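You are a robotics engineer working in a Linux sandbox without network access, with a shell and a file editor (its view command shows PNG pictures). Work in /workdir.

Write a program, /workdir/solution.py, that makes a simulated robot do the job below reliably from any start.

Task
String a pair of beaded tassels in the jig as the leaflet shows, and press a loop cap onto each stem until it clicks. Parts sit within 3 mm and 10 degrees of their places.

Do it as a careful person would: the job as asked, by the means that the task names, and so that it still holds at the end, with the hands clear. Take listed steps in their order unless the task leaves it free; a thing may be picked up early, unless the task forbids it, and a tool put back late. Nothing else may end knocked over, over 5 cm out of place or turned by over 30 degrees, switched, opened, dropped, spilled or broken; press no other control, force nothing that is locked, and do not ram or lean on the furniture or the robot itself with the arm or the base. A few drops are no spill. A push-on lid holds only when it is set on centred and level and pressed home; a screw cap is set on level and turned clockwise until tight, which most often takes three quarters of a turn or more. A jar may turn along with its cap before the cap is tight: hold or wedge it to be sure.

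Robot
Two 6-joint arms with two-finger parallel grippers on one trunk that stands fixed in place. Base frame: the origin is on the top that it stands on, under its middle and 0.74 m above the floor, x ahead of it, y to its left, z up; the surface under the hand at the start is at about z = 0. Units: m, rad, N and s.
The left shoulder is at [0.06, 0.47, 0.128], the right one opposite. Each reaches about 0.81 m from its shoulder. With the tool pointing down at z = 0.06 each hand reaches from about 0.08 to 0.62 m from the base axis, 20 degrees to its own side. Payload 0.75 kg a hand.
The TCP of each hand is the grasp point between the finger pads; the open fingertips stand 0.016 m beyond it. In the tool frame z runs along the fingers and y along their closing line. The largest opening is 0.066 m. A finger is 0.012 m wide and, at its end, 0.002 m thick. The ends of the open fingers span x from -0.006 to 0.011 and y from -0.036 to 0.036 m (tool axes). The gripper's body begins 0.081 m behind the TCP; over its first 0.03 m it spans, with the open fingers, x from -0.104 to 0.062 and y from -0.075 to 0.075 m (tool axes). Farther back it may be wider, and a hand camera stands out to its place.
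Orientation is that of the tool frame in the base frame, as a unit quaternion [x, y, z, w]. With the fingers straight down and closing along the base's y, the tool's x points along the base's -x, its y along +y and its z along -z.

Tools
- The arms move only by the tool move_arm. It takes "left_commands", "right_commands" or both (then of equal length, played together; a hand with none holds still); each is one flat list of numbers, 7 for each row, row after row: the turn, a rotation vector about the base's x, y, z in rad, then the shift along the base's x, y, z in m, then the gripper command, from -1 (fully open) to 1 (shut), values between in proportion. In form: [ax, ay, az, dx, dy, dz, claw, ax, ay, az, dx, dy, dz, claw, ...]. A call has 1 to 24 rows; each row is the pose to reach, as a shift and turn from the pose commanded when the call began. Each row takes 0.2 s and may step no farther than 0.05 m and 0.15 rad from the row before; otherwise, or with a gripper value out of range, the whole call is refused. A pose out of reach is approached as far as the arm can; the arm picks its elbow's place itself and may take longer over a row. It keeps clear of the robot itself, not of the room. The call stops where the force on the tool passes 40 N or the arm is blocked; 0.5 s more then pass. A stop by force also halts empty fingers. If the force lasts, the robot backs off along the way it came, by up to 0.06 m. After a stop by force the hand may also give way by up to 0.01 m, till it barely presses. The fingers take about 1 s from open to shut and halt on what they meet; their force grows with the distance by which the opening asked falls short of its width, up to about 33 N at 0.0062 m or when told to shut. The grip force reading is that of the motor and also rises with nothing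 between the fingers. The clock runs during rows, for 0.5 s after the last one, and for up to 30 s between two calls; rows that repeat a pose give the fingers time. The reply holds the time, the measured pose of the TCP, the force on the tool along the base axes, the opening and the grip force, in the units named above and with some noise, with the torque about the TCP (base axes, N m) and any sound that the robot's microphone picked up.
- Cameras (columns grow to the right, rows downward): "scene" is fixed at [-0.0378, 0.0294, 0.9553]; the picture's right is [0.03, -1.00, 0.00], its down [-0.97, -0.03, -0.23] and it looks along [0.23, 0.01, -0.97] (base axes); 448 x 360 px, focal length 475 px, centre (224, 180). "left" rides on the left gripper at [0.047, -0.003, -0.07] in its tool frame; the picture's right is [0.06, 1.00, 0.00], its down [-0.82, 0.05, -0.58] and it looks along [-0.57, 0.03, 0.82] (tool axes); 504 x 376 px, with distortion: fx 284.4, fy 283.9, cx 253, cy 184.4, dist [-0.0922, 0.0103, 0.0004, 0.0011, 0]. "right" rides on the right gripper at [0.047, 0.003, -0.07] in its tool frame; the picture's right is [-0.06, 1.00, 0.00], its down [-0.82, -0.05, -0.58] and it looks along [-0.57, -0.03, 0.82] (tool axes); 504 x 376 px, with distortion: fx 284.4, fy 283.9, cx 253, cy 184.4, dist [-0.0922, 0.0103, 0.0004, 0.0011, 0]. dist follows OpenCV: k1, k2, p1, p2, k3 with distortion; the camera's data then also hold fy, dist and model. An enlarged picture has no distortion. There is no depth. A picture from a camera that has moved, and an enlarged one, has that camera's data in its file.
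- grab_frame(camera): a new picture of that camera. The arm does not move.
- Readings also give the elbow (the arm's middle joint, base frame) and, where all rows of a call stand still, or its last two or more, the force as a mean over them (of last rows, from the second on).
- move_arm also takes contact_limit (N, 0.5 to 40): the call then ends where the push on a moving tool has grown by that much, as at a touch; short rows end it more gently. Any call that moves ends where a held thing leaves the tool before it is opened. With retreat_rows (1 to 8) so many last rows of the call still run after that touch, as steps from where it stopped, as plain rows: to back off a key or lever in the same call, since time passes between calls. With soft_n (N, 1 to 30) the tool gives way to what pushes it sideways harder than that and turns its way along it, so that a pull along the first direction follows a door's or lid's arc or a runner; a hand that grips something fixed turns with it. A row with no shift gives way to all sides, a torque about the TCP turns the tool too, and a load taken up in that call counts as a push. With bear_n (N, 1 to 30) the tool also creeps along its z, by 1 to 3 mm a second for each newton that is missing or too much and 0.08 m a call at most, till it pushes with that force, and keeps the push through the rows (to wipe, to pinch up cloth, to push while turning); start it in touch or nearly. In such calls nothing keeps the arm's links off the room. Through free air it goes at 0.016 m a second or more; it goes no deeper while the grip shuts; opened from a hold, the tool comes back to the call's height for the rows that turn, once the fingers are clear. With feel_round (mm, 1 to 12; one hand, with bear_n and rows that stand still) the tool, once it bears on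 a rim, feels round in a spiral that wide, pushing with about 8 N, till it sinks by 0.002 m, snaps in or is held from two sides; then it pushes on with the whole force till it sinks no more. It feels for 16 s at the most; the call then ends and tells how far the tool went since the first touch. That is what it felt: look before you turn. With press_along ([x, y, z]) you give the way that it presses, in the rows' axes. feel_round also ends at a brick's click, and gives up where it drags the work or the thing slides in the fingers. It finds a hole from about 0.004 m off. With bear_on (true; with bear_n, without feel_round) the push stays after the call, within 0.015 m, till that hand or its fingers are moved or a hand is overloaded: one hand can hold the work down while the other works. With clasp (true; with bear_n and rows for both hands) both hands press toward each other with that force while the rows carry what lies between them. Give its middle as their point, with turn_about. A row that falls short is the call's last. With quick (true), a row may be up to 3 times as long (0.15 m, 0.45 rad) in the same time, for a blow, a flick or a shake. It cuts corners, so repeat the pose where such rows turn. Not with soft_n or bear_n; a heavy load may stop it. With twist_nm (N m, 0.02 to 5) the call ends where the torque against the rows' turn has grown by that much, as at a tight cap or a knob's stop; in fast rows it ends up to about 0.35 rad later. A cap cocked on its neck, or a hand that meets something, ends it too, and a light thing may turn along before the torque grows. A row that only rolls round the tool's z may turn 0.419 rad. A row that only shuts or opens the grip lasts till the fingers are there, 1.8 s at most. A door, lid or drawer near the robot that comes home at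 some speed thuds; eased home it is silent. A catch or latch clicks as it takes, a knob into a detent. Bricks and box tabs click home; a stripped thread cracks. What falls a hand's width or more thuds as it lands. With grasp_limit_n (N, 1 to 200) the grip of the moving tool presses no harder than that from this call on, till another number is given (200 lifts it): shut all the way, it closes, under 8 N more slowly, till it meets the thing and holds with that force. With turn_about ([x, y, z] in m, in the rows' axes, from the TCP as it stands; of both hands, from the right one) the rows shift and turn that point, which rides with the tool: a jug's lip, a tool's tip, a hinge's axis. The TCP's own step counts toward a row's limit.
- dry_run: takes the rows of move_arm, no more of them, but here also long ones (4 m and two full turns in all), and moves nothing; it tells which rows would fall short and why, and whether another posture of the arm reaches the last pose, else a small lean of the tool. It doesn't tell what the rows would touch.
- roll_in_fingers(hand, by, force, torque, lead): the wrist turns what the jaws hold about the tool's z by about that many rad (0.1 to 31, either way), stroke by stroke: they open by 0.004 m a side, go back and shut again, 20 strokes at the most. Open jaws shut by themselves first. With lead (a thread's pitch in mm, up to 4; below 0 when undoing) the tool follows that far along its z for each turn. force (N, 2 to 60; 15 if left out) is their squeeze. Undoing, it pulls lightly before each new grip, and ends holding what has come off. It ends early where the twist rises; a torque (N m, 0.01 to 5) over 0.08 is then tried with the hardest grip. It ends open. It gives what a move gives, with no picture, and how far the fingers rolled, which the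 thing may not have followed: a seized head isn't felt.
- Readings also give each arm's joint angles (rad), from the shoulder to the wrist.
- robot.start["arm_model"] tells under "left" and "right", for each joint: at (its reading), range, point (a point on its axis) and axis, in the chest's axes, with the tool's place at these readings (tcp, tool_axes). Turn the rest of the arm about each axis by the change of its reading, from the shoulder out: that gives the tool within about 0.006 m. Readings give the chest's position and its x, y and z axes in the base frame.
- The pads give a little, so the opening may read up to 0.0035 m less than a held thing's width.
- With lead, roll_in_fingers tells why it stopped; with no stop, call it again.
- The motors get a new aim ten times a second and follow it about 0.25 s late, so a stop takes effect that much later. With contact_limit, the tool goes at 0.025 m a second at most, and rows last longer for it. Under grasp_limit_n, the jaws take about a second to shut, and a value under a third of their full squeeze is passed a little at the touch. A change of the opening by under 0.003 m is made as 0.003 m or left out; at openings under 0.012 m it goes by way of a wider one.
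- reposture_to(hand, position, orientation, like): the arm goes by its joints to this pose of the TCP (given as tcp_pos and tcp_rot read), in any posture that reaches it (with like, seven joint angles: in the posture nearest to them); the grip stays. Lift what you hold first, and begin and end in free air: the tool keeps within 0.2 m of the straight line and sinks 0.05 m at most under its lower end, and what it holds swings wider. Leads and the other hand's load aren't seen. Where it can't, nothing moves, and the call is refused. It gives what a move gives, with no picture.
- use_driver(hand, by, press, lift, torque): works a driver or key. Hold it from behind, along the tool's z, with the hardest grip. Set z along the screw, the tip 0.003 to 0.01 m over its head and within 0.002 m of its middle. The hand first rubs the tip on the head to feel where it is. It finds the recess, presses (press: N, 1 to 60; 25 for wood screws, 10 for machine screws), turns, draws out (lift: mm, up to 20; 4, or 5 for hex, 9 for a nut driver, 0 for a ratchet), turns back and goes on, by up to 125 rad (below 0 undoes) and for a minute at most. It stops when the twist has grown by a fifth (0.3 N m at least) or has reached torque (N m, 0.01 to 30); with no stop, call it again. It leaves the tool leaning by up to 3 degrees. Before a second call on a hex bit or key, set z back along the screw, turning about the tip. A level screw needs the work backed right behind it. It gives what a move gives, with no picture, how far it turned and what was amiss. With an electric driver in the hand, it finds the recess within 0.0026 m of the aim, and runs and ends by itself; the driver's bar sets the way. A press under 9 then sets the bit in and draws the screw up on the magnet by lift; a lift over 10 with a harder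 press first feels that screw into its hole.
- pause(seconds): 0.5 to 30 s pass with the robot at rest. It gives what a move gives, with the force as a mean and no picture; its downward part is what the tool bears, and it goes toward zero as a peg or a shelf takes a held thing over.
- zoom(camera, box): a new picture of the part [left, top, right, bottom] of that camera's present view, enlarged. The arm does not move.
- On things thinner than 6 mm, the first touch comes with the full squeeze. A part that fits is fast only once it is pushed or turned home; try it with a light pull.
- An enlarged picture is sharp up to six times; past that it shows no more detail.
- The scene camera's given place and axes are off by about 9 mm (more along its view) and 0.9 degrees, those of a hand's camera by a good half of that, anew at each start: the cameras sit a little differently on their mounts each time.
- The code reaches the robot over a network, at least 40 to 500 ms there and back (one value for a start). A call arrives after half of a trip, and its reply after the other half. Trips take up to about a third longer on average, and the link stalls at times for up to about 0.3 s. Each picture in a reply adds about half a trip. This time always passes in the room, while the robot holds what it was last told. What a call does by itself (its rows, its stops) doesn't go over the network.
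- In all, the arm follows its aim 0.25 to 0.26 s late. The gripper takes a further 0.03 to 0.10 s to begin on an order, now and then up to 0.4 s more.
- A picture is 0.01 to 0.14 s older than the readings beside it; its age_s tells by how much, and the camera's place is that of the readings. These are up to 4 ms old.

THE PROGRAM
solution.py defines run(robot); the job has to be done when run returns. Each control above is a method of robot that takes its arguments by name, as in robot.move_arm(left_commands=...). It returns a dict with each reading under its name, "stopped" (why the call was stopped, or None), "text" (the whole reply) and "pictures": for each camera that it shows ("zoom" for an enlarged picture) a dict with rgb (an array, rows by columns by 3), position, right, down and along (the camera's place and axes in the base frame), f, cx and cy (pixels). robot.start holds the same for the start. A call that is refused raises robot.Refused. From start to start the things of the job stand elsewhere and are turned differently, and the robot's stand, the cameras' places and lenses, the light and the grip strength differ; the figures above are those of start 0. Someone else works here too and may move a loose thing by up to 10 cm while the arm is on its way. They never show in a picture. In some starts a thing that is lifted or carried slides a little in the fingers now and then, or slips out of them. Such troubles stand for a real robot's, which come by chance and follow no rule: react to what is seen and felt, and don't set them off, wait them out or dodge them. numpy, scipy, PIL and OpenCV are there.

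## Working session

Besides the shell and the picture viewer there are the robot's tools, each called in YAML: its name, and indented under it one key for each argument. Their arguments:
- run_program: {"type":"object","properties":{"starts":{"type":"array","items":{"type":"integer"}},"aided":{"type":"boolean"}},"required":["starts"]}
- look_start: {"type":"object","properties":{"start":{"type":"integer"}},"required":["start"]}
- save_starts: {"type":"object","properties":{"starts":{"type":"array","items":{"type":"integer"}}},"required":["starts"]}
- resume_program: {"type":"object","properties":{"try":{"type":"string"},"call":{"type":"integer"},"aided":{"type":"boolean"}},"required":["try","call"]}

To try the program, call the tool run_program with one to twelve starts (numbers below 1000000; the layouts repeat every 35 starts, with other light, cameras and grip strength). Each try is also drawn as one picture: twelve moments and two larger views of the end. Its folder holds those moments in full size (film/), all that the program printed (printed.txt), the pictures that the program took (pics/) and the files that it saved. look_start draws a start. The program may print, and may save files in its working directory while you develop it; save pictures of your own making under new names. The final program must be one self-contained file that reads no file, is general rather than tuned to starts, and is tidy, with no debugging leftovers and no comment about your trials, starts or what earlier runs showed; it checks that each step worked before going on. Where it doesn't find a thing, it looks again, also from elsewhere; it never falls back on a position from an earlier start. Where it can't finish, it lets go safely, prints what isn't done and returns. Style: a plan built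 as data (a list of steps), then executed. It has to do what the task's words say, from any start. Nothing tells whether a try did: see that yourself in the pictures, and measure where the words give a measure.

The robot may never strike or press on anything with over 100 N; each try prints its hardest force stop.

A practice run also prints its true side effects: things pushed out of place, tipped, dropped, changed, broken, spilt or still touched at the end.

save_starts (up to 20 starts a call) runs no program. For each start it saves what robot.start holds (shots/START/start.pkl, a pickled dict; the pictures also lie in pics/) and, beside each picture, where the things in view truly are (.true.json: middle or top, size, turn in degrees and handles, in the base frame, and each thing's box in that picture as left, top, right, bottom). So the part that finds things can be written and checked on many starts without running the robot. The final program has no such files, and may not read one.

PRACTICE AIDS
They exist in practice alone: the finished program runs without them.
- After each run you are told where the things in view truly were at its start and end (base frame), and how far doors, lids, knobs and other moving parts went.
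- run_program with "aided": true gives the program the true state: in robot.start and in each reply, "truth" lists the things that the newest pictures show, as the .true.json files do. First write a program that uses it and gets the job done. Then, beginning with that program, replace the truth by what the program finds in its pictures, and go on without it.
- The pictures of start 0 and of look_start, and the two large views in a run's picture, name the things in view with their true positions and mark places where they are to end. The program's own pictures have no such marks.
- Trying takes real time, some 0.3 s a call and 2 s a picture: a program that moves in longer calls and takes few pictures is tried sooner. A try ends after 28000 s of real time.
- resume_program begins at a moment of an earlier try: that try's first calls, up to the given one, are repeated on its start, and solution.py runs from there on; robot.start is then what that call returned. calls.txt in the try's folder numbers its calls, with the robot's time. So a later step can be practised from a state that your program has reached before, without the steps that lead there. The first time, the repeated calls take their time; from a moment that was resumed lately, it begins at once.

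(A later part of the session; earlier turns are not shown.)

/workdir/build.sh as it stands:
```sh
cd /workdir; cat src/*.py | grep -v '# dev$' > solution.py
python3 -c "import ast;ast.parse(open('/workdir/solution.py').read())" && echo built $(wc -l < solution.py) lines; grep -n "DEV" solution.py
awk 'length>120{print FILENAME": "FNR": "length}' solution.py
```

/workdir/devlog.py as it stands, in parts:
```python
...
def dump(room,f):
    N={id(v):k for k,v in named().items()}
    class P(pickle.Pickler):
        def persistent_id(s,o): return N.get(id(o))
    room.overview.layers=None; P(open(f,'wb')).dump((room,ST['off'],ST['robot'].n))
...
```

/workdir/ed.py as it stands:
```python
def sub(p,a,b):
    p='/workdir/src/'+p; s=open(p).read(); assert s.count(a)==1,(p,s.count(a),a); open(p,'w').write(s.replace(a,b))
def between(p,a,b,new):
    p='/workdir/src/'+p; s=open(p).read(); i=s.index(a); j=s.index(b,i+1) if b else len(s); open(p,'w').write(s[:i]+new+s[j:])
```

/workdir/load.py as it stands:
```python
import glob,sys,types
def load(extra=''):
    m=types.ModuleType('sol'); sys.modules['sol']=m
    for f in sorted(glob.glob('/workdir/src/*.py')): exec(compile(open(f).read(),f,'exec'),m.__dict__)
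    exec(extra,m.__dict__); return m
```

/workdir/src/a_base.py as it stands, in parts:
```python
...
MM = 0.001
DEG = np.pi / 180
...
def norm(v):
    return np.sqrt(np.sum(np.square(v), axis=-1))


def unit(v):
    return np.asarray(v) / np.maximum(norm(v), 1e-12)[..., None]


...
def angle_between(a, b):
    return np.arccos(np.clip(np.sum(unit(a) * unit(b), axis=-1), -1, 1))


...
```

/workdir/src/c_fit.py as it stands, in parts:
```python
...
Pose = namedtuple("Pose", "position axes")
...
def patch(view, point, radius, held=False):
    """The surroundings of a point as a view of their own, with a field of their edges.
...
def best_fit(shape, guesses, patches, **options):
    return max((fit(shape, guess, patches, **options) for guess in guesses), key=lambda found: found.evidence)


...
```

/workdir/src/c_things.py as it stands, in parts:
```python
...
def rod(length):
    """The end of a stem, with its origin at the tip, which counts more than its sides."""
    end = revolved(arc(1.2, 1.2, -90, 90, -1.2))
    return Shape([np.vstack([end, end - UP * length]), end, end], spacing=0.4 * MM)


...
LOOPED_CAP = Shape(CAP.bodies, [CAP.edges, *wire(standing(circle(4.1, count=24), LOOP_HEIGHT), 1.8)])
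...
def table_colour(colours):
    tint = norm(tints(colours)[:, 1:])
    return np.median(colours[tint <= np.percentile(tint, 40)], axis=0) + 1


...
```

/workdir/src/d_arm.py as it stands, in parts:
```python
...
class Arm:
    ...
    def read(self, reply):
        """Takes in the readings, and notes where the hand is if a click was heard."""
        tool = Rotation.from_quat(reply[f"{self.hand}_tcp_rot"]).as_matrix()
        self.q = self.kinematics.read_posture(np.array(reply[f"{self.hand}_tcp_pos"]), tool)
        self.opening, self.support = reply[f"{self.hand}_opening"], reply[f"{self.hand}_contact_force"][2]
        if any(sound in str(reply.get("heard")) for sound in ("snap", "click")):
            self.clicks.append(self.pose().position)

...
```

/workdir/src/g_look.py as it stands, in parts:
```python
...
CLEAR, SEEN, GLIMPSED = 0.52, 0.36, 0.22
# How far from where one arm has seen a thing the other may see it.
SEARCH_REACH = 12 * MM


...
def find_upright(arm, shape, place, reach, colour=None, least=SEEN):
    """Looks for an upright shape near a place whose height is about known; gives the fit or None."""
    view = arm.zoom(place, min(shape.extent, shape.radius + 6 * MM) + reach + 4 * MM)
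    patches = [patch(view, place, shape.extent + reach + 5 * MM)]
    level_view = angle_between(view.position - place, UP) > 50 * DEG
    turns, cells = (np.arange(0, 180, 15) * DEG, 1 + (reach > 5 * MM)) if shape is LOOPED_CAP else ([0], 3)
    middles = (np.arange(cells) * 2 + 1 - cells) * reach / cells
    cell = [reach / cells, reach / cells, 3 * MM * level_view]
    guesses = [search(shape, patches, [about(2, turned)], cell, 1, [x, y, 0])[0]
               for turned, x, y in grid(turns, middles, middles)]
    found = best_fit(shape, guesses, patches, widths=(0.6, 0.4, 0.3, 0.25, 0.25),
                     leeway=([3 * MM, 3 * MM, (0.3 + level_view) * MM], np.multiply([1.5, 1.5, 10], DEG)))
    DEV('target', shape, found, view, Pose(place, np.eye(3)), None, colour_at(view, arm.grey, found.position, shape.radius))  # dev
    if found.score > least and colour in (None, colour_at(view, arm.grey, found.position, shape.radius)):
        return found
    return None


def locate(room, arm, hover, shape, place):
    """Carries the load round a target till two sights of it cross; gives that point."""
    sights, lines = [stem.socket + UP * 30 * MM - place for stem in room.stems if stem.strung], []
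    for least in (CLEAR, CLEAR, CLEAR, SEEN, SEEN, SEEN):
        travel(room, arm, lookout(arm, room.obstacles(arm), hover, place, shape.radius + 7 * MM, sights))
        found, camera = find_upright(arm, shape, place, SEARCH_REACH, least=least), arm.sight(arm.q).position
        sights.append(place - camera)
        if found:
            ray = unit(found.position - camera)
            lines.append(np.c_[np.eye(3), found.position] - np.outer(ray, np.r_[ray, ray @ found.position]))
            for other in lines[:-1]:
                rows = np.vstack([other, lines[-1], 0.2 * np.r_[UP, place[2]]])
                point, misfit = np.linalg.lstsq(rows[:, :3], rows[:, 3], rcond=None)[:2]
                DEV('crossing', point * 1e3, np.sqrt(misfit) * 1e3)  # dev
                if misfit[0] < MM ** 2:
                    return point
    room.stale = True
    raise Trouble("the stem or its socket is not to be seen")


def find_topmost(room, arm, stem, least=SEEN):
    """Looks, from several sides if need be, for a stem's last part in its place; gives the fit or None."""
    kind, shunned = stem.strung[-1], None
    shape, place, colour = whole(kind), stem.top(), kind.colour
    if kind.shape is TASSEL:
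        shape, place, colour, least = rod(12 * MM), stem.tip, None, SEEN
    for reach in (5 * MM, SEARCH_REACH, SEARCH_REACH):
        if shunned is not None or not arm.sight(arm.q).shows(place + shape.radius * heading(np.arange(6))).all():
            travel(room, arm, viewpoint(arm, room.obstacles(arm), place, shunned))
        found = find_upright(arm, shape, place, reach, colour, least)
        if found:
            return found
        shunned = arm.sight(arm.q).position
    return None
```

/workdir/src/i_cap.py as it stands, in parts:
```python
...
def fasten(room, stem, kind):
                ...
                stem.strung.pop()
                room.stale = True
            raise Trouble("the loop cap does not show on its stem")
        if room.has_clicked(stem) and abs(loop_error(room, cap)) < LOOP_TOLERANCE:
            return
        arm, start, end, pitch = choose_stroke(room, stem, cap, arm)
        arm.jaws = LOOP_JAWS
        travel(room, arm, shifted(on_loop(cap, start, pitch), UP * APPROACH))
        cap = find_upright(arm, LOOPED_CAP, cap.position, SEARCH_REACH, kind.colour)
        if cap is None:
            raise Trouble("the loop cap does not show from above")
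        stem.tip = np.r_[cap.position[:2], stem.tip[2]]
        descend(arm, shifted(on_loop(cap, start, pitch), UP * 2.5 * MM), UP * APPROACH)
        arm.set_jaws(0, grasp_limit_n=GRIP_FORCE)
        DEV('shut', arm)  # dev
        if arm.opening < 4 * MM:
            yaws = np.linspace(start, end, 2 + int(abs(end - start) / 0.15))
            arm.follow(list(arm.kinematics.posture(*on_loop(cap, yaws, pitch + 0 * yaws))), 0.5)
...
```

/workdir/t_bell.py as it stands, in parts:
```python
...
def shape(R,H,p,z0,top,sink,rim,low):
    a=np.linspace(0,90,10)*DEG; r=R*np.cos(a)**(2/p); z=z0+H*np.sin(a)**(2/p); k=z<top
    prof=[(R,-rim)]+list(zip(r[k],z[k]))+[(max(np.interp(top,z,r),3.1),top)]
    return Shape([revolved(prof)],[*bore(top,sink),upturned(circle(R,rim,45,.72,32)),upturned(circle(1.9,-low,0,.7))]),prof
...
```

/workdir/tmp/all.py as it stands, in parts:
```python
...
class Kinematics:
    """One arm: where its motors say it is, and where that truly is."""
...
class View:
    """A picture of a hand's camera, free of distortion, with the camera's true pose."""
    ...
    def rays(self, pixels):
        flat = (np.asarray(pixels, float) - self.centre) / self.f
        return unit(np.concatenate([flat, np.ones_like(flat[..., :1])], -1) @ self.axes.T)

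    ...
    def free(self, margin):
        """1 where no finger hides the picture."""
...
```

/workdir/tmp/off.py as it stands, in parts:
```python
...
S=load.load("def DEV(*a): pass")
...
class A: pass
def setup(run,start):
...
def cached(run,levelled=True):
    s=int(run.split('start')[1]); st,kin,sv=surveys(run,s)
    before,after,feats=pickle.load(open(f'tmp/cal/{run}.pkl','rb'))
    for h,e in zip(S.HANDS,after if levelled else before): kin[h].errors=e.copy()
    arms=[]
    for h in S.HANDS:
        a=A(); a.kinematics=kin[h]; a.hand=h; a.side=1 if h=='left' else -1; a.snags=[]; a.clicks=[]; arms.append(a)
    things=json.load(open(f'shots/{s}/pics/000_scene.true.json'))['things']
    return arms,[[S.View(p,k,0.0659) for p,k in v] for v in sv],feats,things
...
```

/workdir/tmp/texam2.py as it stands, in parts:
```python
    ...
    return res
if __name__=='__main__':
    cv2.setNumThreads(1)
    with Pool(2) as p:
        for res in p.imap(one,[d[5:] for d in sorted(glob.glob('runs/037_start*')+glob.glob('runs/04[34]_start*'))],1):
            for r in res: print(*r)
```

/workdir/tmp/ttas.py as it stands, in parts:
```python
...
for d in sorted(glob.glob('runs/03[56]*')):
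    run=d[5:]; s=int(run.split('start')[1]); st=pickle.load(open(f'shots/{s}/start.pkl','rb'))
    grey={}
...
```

```bash
cd /workdir; cat > tmp/t279.py <<'E'
from off import *
run,start='049_start279',279
room,views,later=setup(run,start)
print('surveys',1+len(later))
print('jig',room.jig.position*1e3 if hasattr(room,'jig') else None,[ (s.socket*1e3).round(1) for s in room.stems],[(s.tip*1e3).round(1) for s in room.stems])
kin={a.hand:a.kinematics for a in room.arms}
for a in room.arms: print(a.hand,np.round(a.kinematics.errors,3))
pickle.dump({h:k.errors for h,k in kin.items()},open('tmp/k279.pkl','wb'))
K=S.KINDS;MM=S.MM
def V(n,h,op=0.018):
    f=f'runs/{run}/pics/{n}_zoom.json'; p=json.load(open(f)); p['rgb']=cv2.imread(f[:-5]+'.png')[...,::-1].copy()
    return S.View(p,kin[h],op)
for n in (629,631,633,635,637,639,652,674,677,679,687,690,691,694,698,702,706,710,713):
  for h in ('left','right'):
    v=V(n,h)
    if np.abs(v.q[[0,3]]).max()>2.1 or v.q[2]<0.3: continue
    hh,ww=v.rgb.shape[:2]; ray=v.rays(np.array([ww/2,hh/2]))
    z=0.183
    g=v.position+ray*(z-v.position[2])/ray[2]
    truth=np.array([0.195,0.126,0.183]); d=truth-v.position; off=d-ray*(d@ray)
    print(n,h,'q',np.round(v.q,2),'cam',np.round(v.position*1e3),'centre@183',np.round(g*1e3),'truth-ray',np.round(off*1e3,1))
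E
export PYTHONPATH=.:tmp:$PYTHONPATH; python3 tmp/t279.py
```

```text
agree [np.int64(1488), np.int64(1572)]
surveys 2
jig [241.37921915 143.66323584  40.18246936] [array([287.9, 162.1,  40. ]), array([194.9, 125.3,  40. ])] [array([287.9, 162.1, 178. ]), array([194.9, 125.3, 178. ])]
left [-0.012  0.016 -0.001  0.072  0.022  0.043 -0.001 -0.012  0.008  0.005
  0.002  0.001  0.004  0.005  0.009  0.004 -0.001 -0.008]
right [-0.005  0.002 -0.007  0.012 -0.021  0.107  0.01   0.019  0.04   0.019
 -0.021 -0.002 -0.002  0.001 -0.002 -0.007  0.     0.002]
629 left q [ 1.34  0.4   1.2  -0.37  1.86 -1.1 ] cam [235.  95. 282.] centre@183 [201. 150. 183.] truth-ray [ -9.1 -19.7  -7.7]
629 right q [-1.34  0.49  1.06  0.19  1.14  2.63] cam [225.  76. 280.] centre@183 [198. 124. 183.] truth-ray [-3.   0.9  1.3]
631 left q [ 1.39  0.37  1.24 -0.35  1.87 -1.04] cam [207.  97. 282.] centre@183 [197. 140. 183.] truth-ray [ -2.8 -11.8  -4.9]
631 right q [-1.4   0.47  1.09  0.22  1.14  2.57] cam [197.  76. 279.] centre@183 [193. 117. 183.] truth-ray [2.  7.8 3.2]
633 left q [ 1.29  0.47  1.08 -0.4   1.88 -1.17] cam [261.  83. 282.] centre@183 [211. 144. 183.] truth-ray [-17. -17.  -2.]
633 right q [-1.29  0.46  1.1   0.18  1.12  2.68] cam [251.  64. 279.] centre@183 [209. 117. 183.] truth-ray [-11.1   4.7   7.4]
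635 left q [ 1.4   0.33  1.25 -0.35  1.91 -1.03] cam [201. 107. 300.] centre@183 [200. 147. 183.] truth-ray [ -4.7 -18.6  -6.2]
635 right q [-1.41  0.51  0.96  0.22  1.23  2.59] cam [191.  87. 298.] centre@183 [197. 124. 183.] truth-ray [-2.5  1.5  0.3]
637 left q [ 1.36  0.47  1.08 -0.37  1.91 -1.1 ] cam [228.  75. 281.] centre@183 [196. 141. 183.] truth-ray [ -2.7 -10.4  -6.1]
637 right q [-1.35  0.4   1.2   0.2   1.09  2.6 ] cam [218.  55. 279.] centre@183 [191. 114. 183.] truth-ray [4.9 9.1 4.2]
639 left q [ 1.38  0.28  1.36 -0.36  1.84 -1.05] cam [210. 123. 288.] centre@183 [201. 136. 183.] truth-ray [-6.3 -9.8 -0.7]
639 right q [-1.4   0.59  0.87  0.21  1.24  2.59] cam [199. 103. 285.] centre@183 [200. 114. 183.] truth-ray [-4.7 11.9  1.3]
652 left q [ 1.38  0.28  1.36 -0.35  1.83 -1.05] cam [209. 122. 289.] centre@183 [201. 132. 183.] truth-ray [-6.2 -6.1 -0.2]
652 right q [-1.4   0.59  0.85  0.21  1.27  2.59] cam [198. 101. 287.] centre@183 [200. 110. 183.] truth-ray [-5.  15.8  1.3]
674 left q [ 1.04  0.94  0.56  0.72  2.76 -2.61] cam [287.  42. 191.] centre@183 [241.  92. 183.] truth-ray [-8.7 -6.9  6.4]
674 right q [-0.99  0.67  1.05 -1.24  1.34  1.52] cam [271.  37. 197.] centre@183 [199. 110. 183.] truth-ray [5.6 5.9 1.9]
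677 left q [ 1.11  0.91  0.64  0.76  2.67 -2.56] cam [247.  23. 182.] centre@183 [250.  14. 183.] truth-ray [-20.6  -3.2  18.3]
677 right q [-1.04  0.54  1.32 -1.29  1.25  1.65] cam [232.  18. 188.] centre@183 [218.  58. 183.] truth-ray [-0.6  0.9  8.4]
679 left q [ 1.05  0.84  0.76  0.59  2.68 -2.74] cam [276.  51. 186.] centre@183 [298.  26. 183.] truth-ray [ -8.5  -5.8 -14. ]
679 right q [-1.01  0.69  1.05 -1.25  1.31  1.54] cam [261.  47. 192.] centre@183 [344. -36. 183.] truth-ray [  6.2   8.1 -17.1]
687 left q [ 1.05  0.85  0.81  0.53  2.64 -2.8 ] cam [274.  50. 168.] centre@183 [172. 164. 183.] truth-ray [-6.  -6.   4.3]
687 right q [-1.02  0.69  1.1  -1.27  1.28  1.6 ] cam [259.  47. 173.] centre@183 [172. 133. 183.] truth-ray [8.  7.8 1.7]
690 left q [ 1.04  0.83  0.76  0.58  2.69 -2.75] cam [277.  52. 192.] centre@183 [208. 122. 183.] truth-ray [-4.6 -4.4  1. ]
690 right q [-1.01  0.69  1.03 -1.24  1.31  1.51] cam [262.  48. 198.] centre@183 [168. 136. 183.] truth-ray [ 7.7  7.6 -3. ]
691 left q [ 1.04  0.83  0.76  0.58  2.69 -2.75] cam [277.  52. 192.] centre@183 [206. 124. 183.] truth-ray [-4.6 -4.5  0.8]
691 right q [-1.01  0.69  1.02 -1.24  1.31  1.51] cam [262.  48. 198.] centre@183 [167. 138. 183.] truth-ray [ 7.6  7.6 -3.2]
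694 left q [ 1.23  0.1   1.43 -0.07  1.59  0.16] cam [169. 146. 307.] centre@183 [195. 112. 183.] truth-ray [ 0.3 13.4 -3.7]
698 left q [ 1.23  0.11  1.31 -0.07  1.7   0.16] cam [169. 145. 339.] centre@183 [195. 111. 183.] truth-ray [ 0.2 14.  -3. ]
702 left q [0.82 0.29 1.44 0.62 1.77 1.04] cam [254. 121. 298.] centre@183 [197. 109. 183.] truth-ray [-2.4 17.2 -0.6]
706 left q [ 1.21  0.1   1.45 -0.06  1.56  1.14] cam [157. 105. 304.] centre@183 [195. 109. 183.] truth-ray [-0.3 17.1  0.4]
710 left q [ 1.21  0.1   1.34 -0.06  1.67  1.14] cam [157. 106. 333.] centre@183 [196. 109. 183.] truth-ray [-0.8 17.   0.1]
713 left q [0.77 0.15 1.65 0.68 1.59 1.16] cam [251. 136. 298.] centre@183 [198. 109. 183.] truth-ray [-4.1 16.8 -2.1]
```

```bash
cd /workdir; cat > tmp/e.py <<'E'
import ed
ed.sub('g_look.py',"""# How far from where one arm has seen a thing the other may see it.
SEARCH_REACH = 12 * MM
""","""# How far from where one arm has seen a thing the other may see it: as a rule, and at worst.
SEARCH_REACH, WIDE_REACH = 12 * MM, 24 * MM
""")
ed.sub('g_look.py',"""    turns, cells = (np.arange(0, 180, 15) * DEG, 1 + (reach > 5 * MM)) if shape is LOOPED_CAP else ([0], 3)
""","""    turns, cells = [0], max(3, round(reach / (4 * MM)))
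    if shape is LOOPED_CAP:
        turns, cells = np.arange(0, 180, 15) * DEG, round(reach / (6 * MM))
""")
ed.sub('g_look.py',"""    for least in (CLEAR, CLEAR, CLEAR, SEEN, SEEN, SEEN):
""","""    for least, reach in itertools.product((CLEAR, SEEN), [SEARCH_REACH] * 3 + [WIDE_REACH] * 2):
""")
ed.sub('g_look.py',"find_upright(arm, shape, place, SEARCH_REACH, least=least), arm","find_upright(arm, shape, place, reach, least=least), arm")
ed.sub('g_look.py',"""    for reach in (5 * MM, SEARCH_REACH, SEARCH_REACH):
""","""    for reach, least in ((5 * MM, least), (SEARCH_REACH, least), (SEARCH_REACH, least), (WIDE_REACH, SEEN)):
""")
ed.sub('i_cap.py',"""        cap = find_upright(arm, LOOPED_CAP, cap.position, SEARCH_REACH, kind.colour)
""","""        cap = (find_upright(arm, LOOPED_CAP, cap.position, SEARCH_REACH, kind.colour)
               or find_upright(arm, LOOPED_CAP, cap.position, WIDE_REACH, kind.colour))
""")
E
PYTHONPATH=. python3 tmp/e.py; sh build.sh
cat > tmp/t279b.py <<'E'
from off import *
run,start='049_start279',279
st=pickle.load(open(f'shots/{start}/start.pkl','rb'))
kin={h:S.Kinematics(st,h) for h in S.HANDS}
for h,e in pickle.load(open('tmp/k279.pkl','rb')).items(): kin[h].errors=e
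K=S.KINDS;MM=S.MM
def V(n,h,op=0.018):
    f=f'runs/{run}/pics/{n}_zoom.json'; p=json.load(open(f)); p['rgb']=cv2.imread(f[:-5]+'.png')[...,::-1].copy()
    return S.View(p,kin[h],op)
def grey(h):
    cam=S.View(st['pictures'][h],kin[h],0.0659)
    return S.table_colour(cam.rgb[cam.free(3*S.MM)>0][::37].astype(float))
for n,h,shape,place in [(n,'left',S.LOOPED_CAP,(196,109,183)) for n in (694,702,706,713,717)]+[(n,'right',S.LOOPED_CAP,(198,120,178)) for n in (629,631,633,635,637)]+[(n,'right',S.rod(12*MM),(198,124,178)) for n in (629,631,633,635,637)]:
    a=A(); v=V(n,h); a.zoom=lambda *x:v; a.grey=grey(h)
    for reach in (12,24):
        log=[]; S.DEV=lambda *x:log.append(x); t=time.time()
        f=S.find_upright(a,shape,np.array(place)*MM,reach*MM,'brass' if shape is S.LOOPED_CAP else None)
        fo=log[-1][2]
        print(n,h,reach,f is not None,'%.2f'%fo.score,np.round(fo.position*1e3,1),round(np.degrees(np.arctan2(fo.axes[1,0],fo.axes[0,0]))),log[-1][-1],'%.1fs'%(time.time()-t))
E
export PYTHONPATH=.:tmp:$PYTHONPATH; OMP_NUM_THREADS=1 python3 tmp/t279b.py
```

```text
built 2145 lines
694 left 12 False 0.12 [190.3 121.  183. ] 126 brass 1.1s
694 left 24 True 0.37 [193.5 125.6 182.7] 147 brass 4.3s
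702 left 12 False 0.18 [199.2 121.4 183.1] 146 brass 1.0s
702 left 24 True 0.43 [196.9 123.9 182.7] 147 brass 3.4s
706 left 12 False 0.27 [184.1 120.2 183. ] 75 plain 0.9s
706 left 24 True 0.43 [193.4 123.5 182.7] 119 brass 3.8s
713 left 12 False 0.08 [206.8 112.4 183. ] 13 plain 0.7s
713 left 24 True 0.40 [197.6 124.7 182.7] 148 brass 2.8s
717 left 12 False 0.27 [188.5 120.3 183. ] 107 brass 0.6s
717 left 24 True 0.43 [193.3 123.5 182.7] 147 brass 2.7s
629 right 12 False 0.15 [205.9 127.3 178. ] 114 plain 0.7s
629 right 24 False 0.31 [203.9 104.6 178. ] 137 plain 2.6s
631 right 12 False 0.25 [187.5 119.9 178. ] 99 plain 0.6s
631 right 24 False 0.22 [198.  104.6 178.1] 82 plain 2.7s
633 right 12 False 0.01 [189.7 120.  178. ] 165 plain 0.6s
633 right 24 False 0.22 [208.9 102.7 178. ] 154 plain 2.8s
635 right 12 False 0.18 [197.2 107.8 178. ] 135 plain 0.6s
635 right 24 False 0.22 [183.1 131.  178. ] 98 plain 3.1s
637 right 12 False 0.23 [201.6 108.3 178. ] 100 plain 0.8s
637 right 24 False 0.41 [201.7 100.2 178.1] 108 plain 3.6s
629 right 12 True 0.48 [197.2 111.6 178. ] 0 brass 0.2s
629 right 24 True 0.44 [207.6 144.3 178. ] 0 plain 0.7s
631 right 12 True 0.64 [198.6 111.4 178. ] 1 brass 0.2s
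631 right 24 True 0.62 [198.6 111.4 178. ] 1 brass 0.9s
633 right 12 False 0.16 [211.4 111.  178. ] 1 plain 0.2s
633 right 24 False 0.25 [211.7 107.8 178. ] 2 plain 0.9s
635 right 12 False 0.23 [197.  112.8 178. ] 0 plain 0.2s
635 right 24 True 0.66 [198.8 111.1 178. ] 2 brass 0.7s
637 right 12 True 0.70 [197.9 112.3 178.1] -1 brass 0.2s
637 right 24 True 0.60 [197.8 112.3 178. ] 0 brass 0.6s
```

```bash
cd /workdir; cat tmp/ends.py; python3 tmp/ends.py 049; cat runs/049_start2*/printed.txt | sort | uniq -c
```

```text
import sys,glob
from PIL import Image, ImageDraw
run=sys.argv[1]
dirs=sorted(glob.glob(f'runs/{run}_start*'))
W=Image.new('RGB',(4*400,3*400))
for i,d in enumerate(dirs[:12]):
    f=sorted(glob.glob(d+'/film/11_*'))[0]
    im=Image.open(f).convert('RGB')
    W.paste(im.crop((170,90,470,390)).resize((400,400),Image.LANCZOS),((i%4)*400,(i//4)*400))
    ImageDraw.Draw(W).text(((i%4)*400+4,(i//4)*400+4),d[-3:],fill=(255,0,0))
W.save('tmp/ends.png')
W=Image.new('RGB',(6*260,4*260))
k=0
for d in dirs[:12]:
    z=sorted(glob.glob(d+'/pics/*_zoom.png'),key=lambda p:int(p.split('/')[-1].split('_')[0]))
    for f in z[-2:]:
        im=Image.open(f).convert('RGB'); im.thumbnail((260,260))
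        W.paste(im,((k%6)*260,(k//6)*260)); ImageDraw.Draw(W).text(((k%6)*260+4,(k//6)*260+4),d[-3:]+' '+f.split('/')[-1],fill=(255,0,0)); k+=1
W.save('tmp/ends2.png')
     11 Both tassels are strung and both caps have clicked.
      1 Not done on the right stem: turn the loop and press the cap home.
      1 Trouble on the right stem: the loop cap does not show from above.
      6 Trouble on the right stem: the loop cap does not show on its stem.
```

View /workdir/tmp/ends.png

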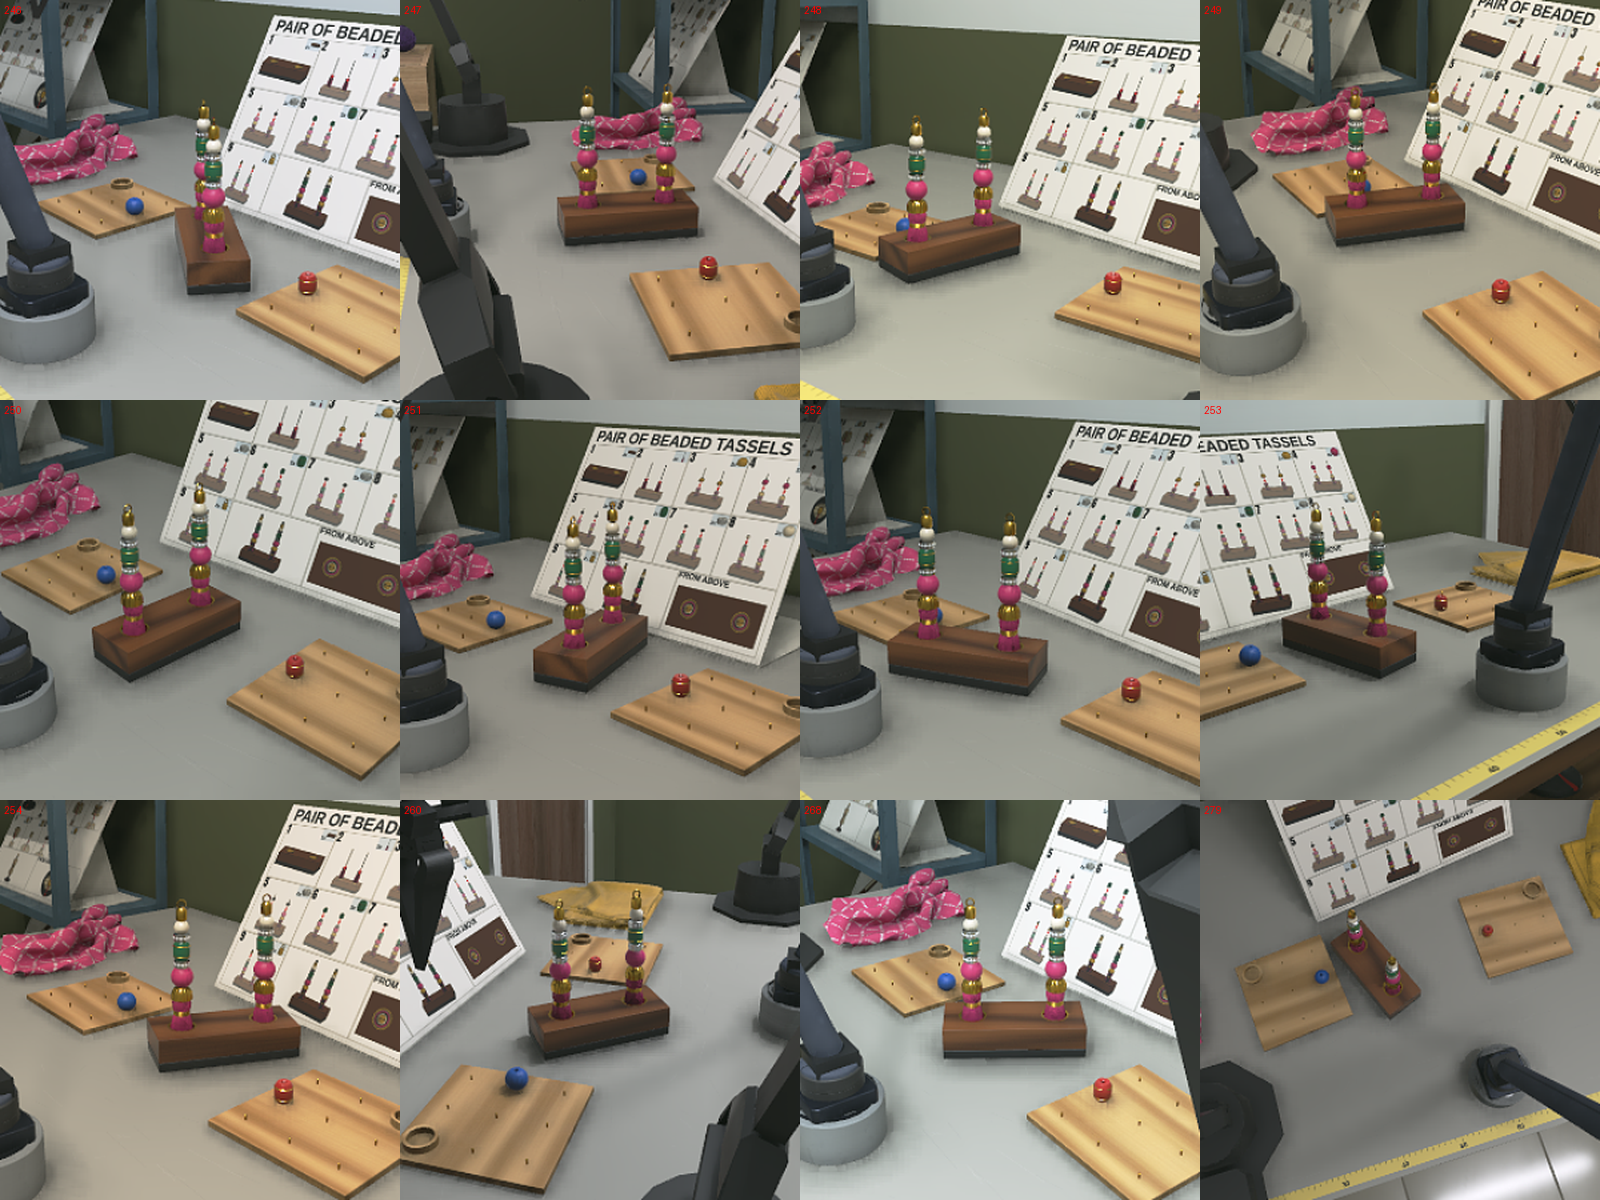

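```bash
cd /workdir; cat > tmp/t279c.py <<'E'
exec(open('tmp/t279b.py').read().split("for n,h,shape")[0])
for n in (694,702,706,713):
    a=A(); v=V(n,'left'); a.zoom=lambda *x:v; a.grey=grey('left')
    hh,ww=v.rgb.shape[:2]
    out=[]
    for z in (171,175,179,183,187,191):
        t=np.array([195,125,183])*MM; r=S.unit(t-v.position); p=v.position+r*(z*MM-v.position[2])/r[2]
        log=[]; S.DEV=lambda *x:log.append(x)
        f=S.find_upright(a,S.LOOPED_CAP,p,12*MM,'brass')
        fo=log[-1][2]; out.append('%d: %.2f %d'%(z,fo.score,round(np.degrees(np.arctan2(fo.axes[1,0],fo.axes[0,0])))))
    print(n,' | '.join(out))
# the last looks at the left cap
for n in (800,810):
    a=A(); v=V(n,'left'); a.zoom=lambda *x:v; a.grey=grey('left'); log=[]; S.DEV=lambda *x:log.append(x)
    f=S.find_upright(a,S.LOOPED_CAP,np.array([287,163,182])*MM,12*MM,'brass'); print(n,log[-1][2].score,log[-1][2].position)
E
export PYTHONPATH=.:tmp:$PYTHONPATH; OMP_NUM_THREADS=1 python3 tmp/t279c.py
```

```text
694 171: 0.54 148 | 175: 0.60 148 | 179: 0.58 148 | 183: 0.49 148 | 187: 0.36 148 | 191: 0.38 147
702 171: 0.49 145 | 175: 0.56 146 | 179: 0.62 147 | 183: 0.51 147 | 187: 0.35 150 | 191: 0.33 149
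706 171: 0.49 143 | 175: 0.56 145 | 179: 0.60 145 | 183: 0.52 143 | 187: 0.38 144 | 191: 0.37 134
713 171: 0.40 145 | 175: 0.52 145 | 179: 0.53 145 | 183: 0.46 147 | 187: 0.36 149 | 191: 0.34 139
800 0.5304611789963579 [0.28637965 0.16292577 0.18166276]
810 0.6043450831297141 [0.28601453 0.16068768 0.18163931]
```

```bash
cd /workdir; cat runs/049_start279/pics/694_zoom.json | head -c 900; echo; ls tmp/cal | tr '\n' ' '; ls runs/044_start240/pics | tail -8; grep -n "def find_upright" -A18 src/g_look.py
```

```text
{"position": [0.1736, 0.1435, 0.3006], "right": [0.8434, 0.5334, 0.0634], "down": [0.3953, -0.6962, 0.5991], "along": [0.3638, -0.4803, -0.7981], "f": 832.8, "cx": 247.8, "cy": 406.7, "age_s": 0.126}
035_start100.pkl 035_start100.tas 035_start102.pkl 035_start102.tas 035_start103.pkl 035_start103.tas 035_start104.pkl 035_start104.tas 035_start105.pkl 035_start105.tas 035_start106.pkl 035_start106.tas 035_start109.pkl 035_start109.tas 035_start114.pkl 035_start114.tas 035_start116.pkl 035_start116.tas 035_start119.pkl 035_start119.tas 035_start121.pkl 035_start121.tas 035_start131.pkl 035_start131.tas 036_start137.pkl 036_start137.tas 036_start139.pkl 036_start139.tas 036_start140.pkl 036_start140.tas 036_start141.pkl 036_start141.tas 036_start144.pkl 036_start144.tas 036_start149.pkl 036_start149.tas 036_start154.pkl 036_start154.tas 036_start156.pkl 036_start156.tas 036_start166.pkl 036_start166.tas 036_start172.pkl 036_start172.tas 036_start174.pkl 036_start174.tas 036_start179.pkl 036_start179.tas 037_start210.pkl 037_start211.pkl 037_start212.pkl 037_start213.pkl 037_start214.pkl 037_start215.pkl 037_start216.pkl 037_start217.pkl 037_start218.pkl 037_start219.pkl 037_start220.pkl 037_start221.pkl 043_start222.pkl 043_start223.pkl 043_start224.pkl 043_start225.pkl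 043_start226.pkl 043_start227.pkl 043_start228.pkl 043_start229.pkl 043_start230.pkl 043_start231.pkl 043_start232.pkl 043_start233.pkl 044_start234.pkl 044_start235.pkl 044_start236.pkl 044_start237.pkl 044_start238.pkl 044_start239.pkl 044_start240.pkl 044_start241.pkl 044_start242.pkl 044_start243.pkl 044_start244.pkl 044_start245.pkl 555_zoom.json
555_zoom.png
556_zoom.json
556_zoom.png
559_zoom.json
559_zoom.png
570_zoom.json
570_zoom.png
127:def find_upright(arm, shape, place, reach, colour=None, least=SEEN):
128-    """Looks for an upright shape near a place whose height is about known; gives the fit or None."""
129-    view = arm.zoom(place, min(shape.extent, shape.radius + 6 * MM) + reach + 4 * MM)
130-    patches = [patch(view, place, shape.extent + reach + 5 * MM)]
131-    level_view = angle_between(view.position - place, UP) > 50 * DEG
132-    turns, cells = [0], max(3, round(reach / (4 * MM)))
133-    if shape is LOOPED_CAP:
134-        turns, cells = np.arange(0, 180, 15) * DEG, round(reach / (6 * MM))
135-    middles = (np.arange(cells) * 2 + 1 - cells) * reach / cells
136-    cell = [reach / cells, reach / cells, 3 * MM * level_view]
137-    guesses = [search(shape, patches, [about(2, turned)], cell, 1, [x, y, 0])[0]
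138-               for turned, x, y in grid(turns, middles, middles)]
139-    found = best_fit(shape, guesses, patches, widths=(0.6, 0.4, 0.3, 0.25, 0.25),
140-                     leeway=([3 * MM, 3 * MM, (0.3 + level_view) * MM], np.multiply([1.5, 1.5, 10], DEG)))
141-    DEV('target', shape, found, view, Pose(place, np.eye(3)), None, colour_at(view, arm.grey, found.position, shape.radius))  # dev
142-    if found.score > least and colour in (None, colour_at(view, arm.grey, found.position, shape.radius)):
143-        return found
144-    return None
145-
```

```bash
cd /workdir; cat > tmp/tz.py <<'E'
from off import *
from multiprocessing import Pool
MM=S.MM;DEG=S.DEG
def refit(view,found,place):
    shape=S.LOOPED_CAP
    patches=[S.patch(view,found.position,shape.extent+5*MM)]
    ray=S.unit(found.position-view.position)
    gs=[S.Pose(found.position+ray*d*MM,found.axes) for d in (-8,-4,0,4,8)]
    return S.best_fit(shape,gs,patches,widths=(0.6,0.4,0.3,0.25,0.25),leeway=(3*MM,np.multiply([1.5,1.5,10],DEG)))
def one(run):
    s=int(run.split('start')[1]); st=pickle.load(open(f'shots/{s}/start.pkl','rb'))
    kin={h:S.Kinematics(st,h) for h in S.HANDS}
    before,after,feats=pickle.load(open(f'tmp/cal/{run}.pkl','rb'))
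    for h,e in zip(S.HANDS,after): kin[h].errors=e.copy()
    things=json.load(open(f'shots/{s}/pics/000_scene.true.json'))['things']
    jig=[t for t in things if 'jig' in t['name']][0]
    ang=np.radians([v for k,v in jig.items() if 'turn' in k or 'yaw' in k][0])
    caps=[np.r_[jig['centre'][:2],0.1776]+sg*0.05*np.array([np.cos(ang),np.sin(ang),0]) for sg in (1,-1)]
    z=sorted(glob.glob(f'runs/{run}/pics/*_zoom.json'),key=lambda p:int(p.split('/')[-1].split('_')[0]))[-22:]
    out=[]
    for f in z:
        p=json.load(open(f))
        if p['position'][2]<0.24: continue
        p['rgb']=cv2.imread(f[:-5]+'.png')[...,::-1].copy()
        vs={h:S.View(p,kin[h],0.018) for h in S.HANDS}
        h=min(vs,key=lambda h:abs(vs[h].tool[2,1])+(np.abs(vs[h].q[[0,3]]).max()>2.1)+(vs[h].q[2]<0.4)); v=vs[h]
        hh,ww=v.rgb.shape[:2]; ray=v.rays(np.array([ww/2,hh/2])); g=v.position+ray*(0.1776-v.position[2])/ray[2]
        if min(S.norm(g-c) for c in caps)>0.02: continue
        cam=S.View(st['pictures'][h],kin[h],0.0659)
        a=A(); a.zoom=lambda *x:v; a.grey=S.table_colour(cam.rgb[cam.free(3*MM)>0][::37].astype(float))
        f0=S.find_upright(a,S.LOOPED_CAP,g,5*MM,'brass',0.42)
        if f0 is None: continue
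        row=[]
        for dz in (0,9,-9):
            pl=v.position+ray*(0.1776+dz*MM-v.position[2])/ray[2]
            f1=S.find_upright(a,S.LOOPED_CAP,pl,5*MM,None,0)
            f2=refit(v,f1,pl)
            row+= [f1.score,f2.score,f2.position[2]*1e3-177.6]
        c=min(caps,key=lambda c:S.norm(g-c))
        out.append((run,f.split('/')[-1][:-10],h[0],'roll %.1f'%np.degrees(v.tool[2,1]),'view %2.0f'%(S.angle_between(v.position-g,S.UP)/DEG),np.round((f0.position-c)[:2]*1e3),'  '.join('%.2f %.2f %5.1f'%tuple(row[i:i+3]) for i in (0,3,6))))
    return out
if __name__=='__main__':
    cv2.setNumThreads(1)
    with Pool(2) as p:
        for res in p.imap(one,[d[5:] for d in sorted(glob.glob('runs/04[34]_start*'))],1):
            for r in res: print(*r)
E
export PYTHONPATH=.:tmp:$PYTHONPATH; time OMP_NUM_THREADS=1 python3 tmp/tz.py > tmp/tz.txt; wc -l tmp/tz.txt; head -70 tmp/tz.txt
```

```text
181 tmp/tz.txt
043_start222 539 r roll 0.6 view 20 [5. 3.] 0.70 0.70   0.0  0.40 0.68   0.8  0.48 0.68   0.4
043_start222 548 r roll 1.1 view 20 [4. 4.] 0.69 0.73   1.0  0.49 0.67   1.7  0.55 0.70   0.6
043_start222 580 l roll -0.4 view 45 [5. 5.] 0.62 0.64   0.6  0.36 0.36   8.1  0.36 0.39  -3.2
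043_start222 584 l roll -0.6 view 34 [5. 5.] 0.62 0.64   0.3  0.29 0.60   0.5  0.41 0.61  -0.0
043_start222 585 l roll -0.7 view 34 [5. 5.] 0.62 0.61  -0.3  0.29 0.61   0.3  0.40 0.60   0.3
043_start222 589 l roll -0.1 view 10 [4. 6.] 0.59 0.62   0.6  0.41 0.63   0.1  0.44 0.58  -0.1
043_start222 599 l roll -0.5 view  9 [3. 6.] 0.59 0.61   0.3  0.38 0.42   0.5  0.38 0.57  -0.5
043_start223 505 r roll -0.6 view 26 [-1. -3.] 0.57 0.58   0.2  0.37 0.48   1.5  0.35 0.56  -0.3
043_start223 508 r roll -0.2 view 20 [-1. -3.] 0.52 0.55  -0.7  0.35 0.53   0.8  0.43 0.44  -1.4
043_start223 509 r roll -0.2 view 20 [-1. -3.] 0.55 0.55   1.4  0.39 0.53   1.3  0.42 0.52  -0.4
043_start223 511 r roll -0.3 view 19 [-2. -3.] 0.67 0.67   0.7  0.42 0.67   0.4  0.49 0.68   0.2
043_start223 521 r roll -0.2 view 19 [-2. -3.] 0.61 0.61  -2.0  0.38 0.59  -0.7  0.55 0.62  -1.8
043_start223 549 l roll 0.1 view 43 [-4. -1.] 0.65 0.65   0.4  0.45 0.50   2.7  0.36 0.54  -0.8
043_start223 552 l roll 0.6 view 30 [-3. -0.] 0.70 0.75   0.5  0.42 0.75   0.8  0.38 0.44  -1.5
043_start223 553 l roll 0.5 view 30 [-3. -0.] 0.72 0.74   0.5  0.41 0.74   0.6  0.38 0.71   0.8
043_start223 556 l roll -0.2 view 17 [-3. -1.] 0.58 0.60   0.9  0.41 0.60   1.7  0.44 0.47  -7.4
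043_start223 565 l roll 0.0 view 18 [-2. -1.] 0.64 0.65   1.0  0.43 0.64   0.9  0.49 0.63  -0.3
043_start224 631 r roll 0.5 view 41 [ 0. -2.] 0.61 0.64  -0.4  0.35 0.61   0.7  0.44 0.45  -4.4
043_start224 632 r roll 0.5 view 41 [ 0. -2.] 0.62 0.62  -0.5  0.35 0.65   0.4  0.35 0.63  -0.5
043_start224 637 r roll -0.0 view 20 [-1. -3.] 0.69 0.69   1.2  0.47 0.68   1.4  0.53 0.66   0.4
043_start224 649 r roll 0.4 view 20 [-1. -4.] 0.71 0.73   0.4  0.45 0.67   0.8  0.55 0.69  -0.6
043_start224 682 l roll -0.3 view 46 [-1. -2.] 0.66 0.67   0.1  0.37 0.41   5.7  0.45 0.46  -7.9
043_start224 685 l roll 0.0 view 35 [-1. -1.] 0.73 0.75  -0.1  0.42 0.74   0.1  0.50 0.75   0.3
043_start224 686 l roll 0.0 view 35 [-1. -1.] 0.74 0.74  -0.2  0.36 0.75   0.2  0.48 0.72   0.2
043_start224 689 l roll 0.7 view 13 [-0. -0.] 0.67 0.68   1.5  0.40 0.66   0.9  0.44 0.67   0.5
043_start224 699 l roll 0.4 view 13 [-1. -0.] 0.63 0.63   1.3  0.38 0.39  12.5  0.47 0.66   0.2
043_start225 530 r roll -0.7 view 43 [ -3. -10.] 0.49 0.64   3.8  0.46 0.65   4.7  0.40 0.44 -10.1
043_start225 531 r roll -0.6 view 43 [ -3. -10.] 0.52 0.62   3.7  0.47 0.62   4.8  0.46 0.45  -7.7
043_start225 544 l roll -0.1 view 18 [-1. -2.] 0.61 0.63  -0.2  0.37 0.65  -1.3  0.53 0.64  -1.6
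043_start225 588 l roll -0.7 view 53 [-1. -1.] 0.70 0.68  -0.5  0.42 0.69  -0.1  0.65 0.68  -0.3
043_start225 589 l roll -0.8 view 53 [-2. -1.] 0.71 0.71  -0.6  0.38 0.68  -0.4  0.41 0.52  -1.0
043_start225 593 l roll -0.3 view 17 [-1. -1.] 0.66 0.66  -0.4  0.42 0.66   0.6  0.49 0.67  -0.6
043_start225 602 l roll 0.0 view 18 [-2. -1.] 0.58 0.60  -1.2  0.36 0.56  -0.3  0.53 0.64  -1.6
043_start226 528 r roll 0.1 view 18 [ 2. -2.] 0.52 0.53   0.5  0.33 0.35   8.7  0.40 0.55   0.4
043_start226 531 r roll -0.1 view 12 [ 2. -2.] 0.53 0.56   0.9  0.40 0.44   1.9  0.45 0.53   0.2
043_start226 532 r roll -0.1 view 12 [ 2. -2.] 0.54 0.55  -0.2  0.42 0.47   1.2  0.43 0.53  -0.7
043_start226 536 r roll 1.2 view  2 [ 2. -2.] 0.55 0.55   0.7  0.42 0.54   1.2  0.34 0.55   1.1
043_start226 549 r roll -0.3 view 29 [ 2. -2.] 0.61 0.62  -0.7  0.35 0.59  -0.5  0.54 0.64  -1.2
043_start226 578 l roll -0.3 view 27 [ 4. -2.] 0.59 0.64   2.0  0.37 0.63   1.6  0.41 0.60   1.4
043_start226 581 l roll -0.9 view 21 [ 3. -1.] 0.54 0.54   1.7  0.46 0.62   2.1  0.40 0.42 -11.3
043_start226 582 l roll -0.9 view 21 [ 3. -1.] 0.59 0.61   1.1  0.43 0.63   2.4  0.42 0.61   1.3
043_start226 587 r roll 0.1 view 22 [ 3. -3.] 0.64 0.63   0.3  0.44 0.66   1.6  0.52 0.68   0.4
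043_start226 596 r roll 0.7 view 17 [ 3. -2.] 0.62 0.61   2.0  0.41 0.58   1.8  0.39 0.62   1.3
043_start227 542 r roll -1.0 view 22 [-1. -1.] 0.59 0.58   1.0  0.39 0.59   2.0  0.55 0.59   0.3
043_start227 554 r roll -0.1 view 20 [-1. -1.] 0.67 0.69   0.2  0.43 0.68   1.2  0.50 0.67  -0.2
043_start227 581 l roll -0.0 view 30 [-3.  2.] 0.54 0.56   0.8  0.31 0.56   0.3  0.40 0.44  -2.4
043_start227 585 l roll -0.1 view 21 [-3.  2.] 0.62 0.60  -1.1  0.37 0.60   0.8  0.40 0.42  -8.3
043_start227 586 l roll -0.1 view 21 [-3.  2.] 0.63 0.63  -0.6  0.36 0.62   0.8  0.41 0.62   0.0
043_start227 589 l roll -0.2 view 18 [-2.  2.] 0.62 0.58   0.1  0.45 0.59   2.4  0.45 0.60   0.0
043_start227 600 l roll -0.5 view 18 [-2.  2.] 0.59 0.61  -0.5  0.38 0.60  -1.0  0.49 0.61  -0.7
043_start228 518 r roll -0.2 view 16 [ 5. -3.] 0.49 0.48   1.6  0.30 0.48   1.6  0.41 0.40 -10.3
043_start228 521 r roll 0.4 view 11 [ 5. -3.] 0.56 0.55   0.3  0.36 0.58   1.8  0.44 0.58   0.7
043_start228 522 r roll 0.4 view 11 [ 5. -3.] 0.57 0.57   1.0  0.35 0.58   2.2  0.41 0.56   0.7
043_start228 525 l roll 1.5 view 21 [3. 1.] 0.52 0.52   1.3  0.43 0.54   0.8  0.42 0.52   0.1
043_start228 534 l roll 0.9 view 19 [2. 0.] 0.71 0.71   1.1  0.49 0.66   1.4  0.48 0.68   0.1
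043_start228 567 l roll 0.2 view 46 [2. 1.] 0.65 0.68   0.2  0.34 0.68   0.8  0.37 0.43 -13.0
043_start228 568 l roll 0.1 view 46 [2. 1.] 0.68 0.69   0.3  0.36 0.71   0.8  0.39 0.38  -9.5
043_start228 572 l roll -0.6 view 19 [3. 2.] 0.70 0.69   0.2  0.47 0.69  -0.6  0.50 0.70  -0.4
043_start228 581 l roll -0.6 view 20 [3. 2.] 0.74 0.72  -0.6  0.42 0.74  -0.9  0.60 0.73  -3.2
043_start229 540 r roll -0.5 view 42 [ 4. -4.] 0.58 0.58   0.1  0.39 0.39   2.3  0.34 0.45  -1.7
043_start229 543 r roll -0.6 view 32 [ 5. -4.] 0.63 0.61  -0.6  0.31 0.60   0.1  0.43 0.62  -0.7
043_start229 544 r roll -0.6 view 32 [ 5. -4.] 0.62 0.63  -1.0  0.29 0.62  -0.4  0.42 0.63  -0.8
043_start229 547 r roll -0.3 view 20 [ 6. -4.] 0.62 0.60   0.6  0.43 0.61   1.2  0.43 0.61   0.3
043_start229 556 r roll 1.2 view 19 [ 5. -3.] 0.68 0.67   1.5  0.54 0.67   3.1  0.48 0.68   1.2
043_start229 582 l roll 1.5 view 28 [ 8. -6.] 0.57 0.54   0.8  0.31 0.33   8.0  0.38 0.39 -10.4
043_start229 585 l roll 1.4 view 21 [ 7. -3.] 0.51 0.53   1.4  0.37 0.55   1.8  0.41 0.52  -0.3
043_start229 586 l roll 1.4 view 21 [ 7. -3.] 0.55 0.54   1.3  0.37 0.54   1.8  0.41 0.54  -0.0
043_start229 588 l roll 0.3 view 20 [ 7. -3.] 0.56 0.58   1.2  0.43 0.57   1.1  0.47 0.60   0.2
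043_start229 597 l roll -0.7 view 20 [ 8. -2.] 0.65 0.64  -0.1  0.44 0.62  -0.7  0.53 0.61  -1.0
043_start230 554 l roll 1.0 view 23 [ 6. -3.] 0.65 0.69   0.8  0.42 0.69   0.6  0.49 0.68  -0.7
real	1m36.567s
user	2m58.545s
sys	0m4.576s
```

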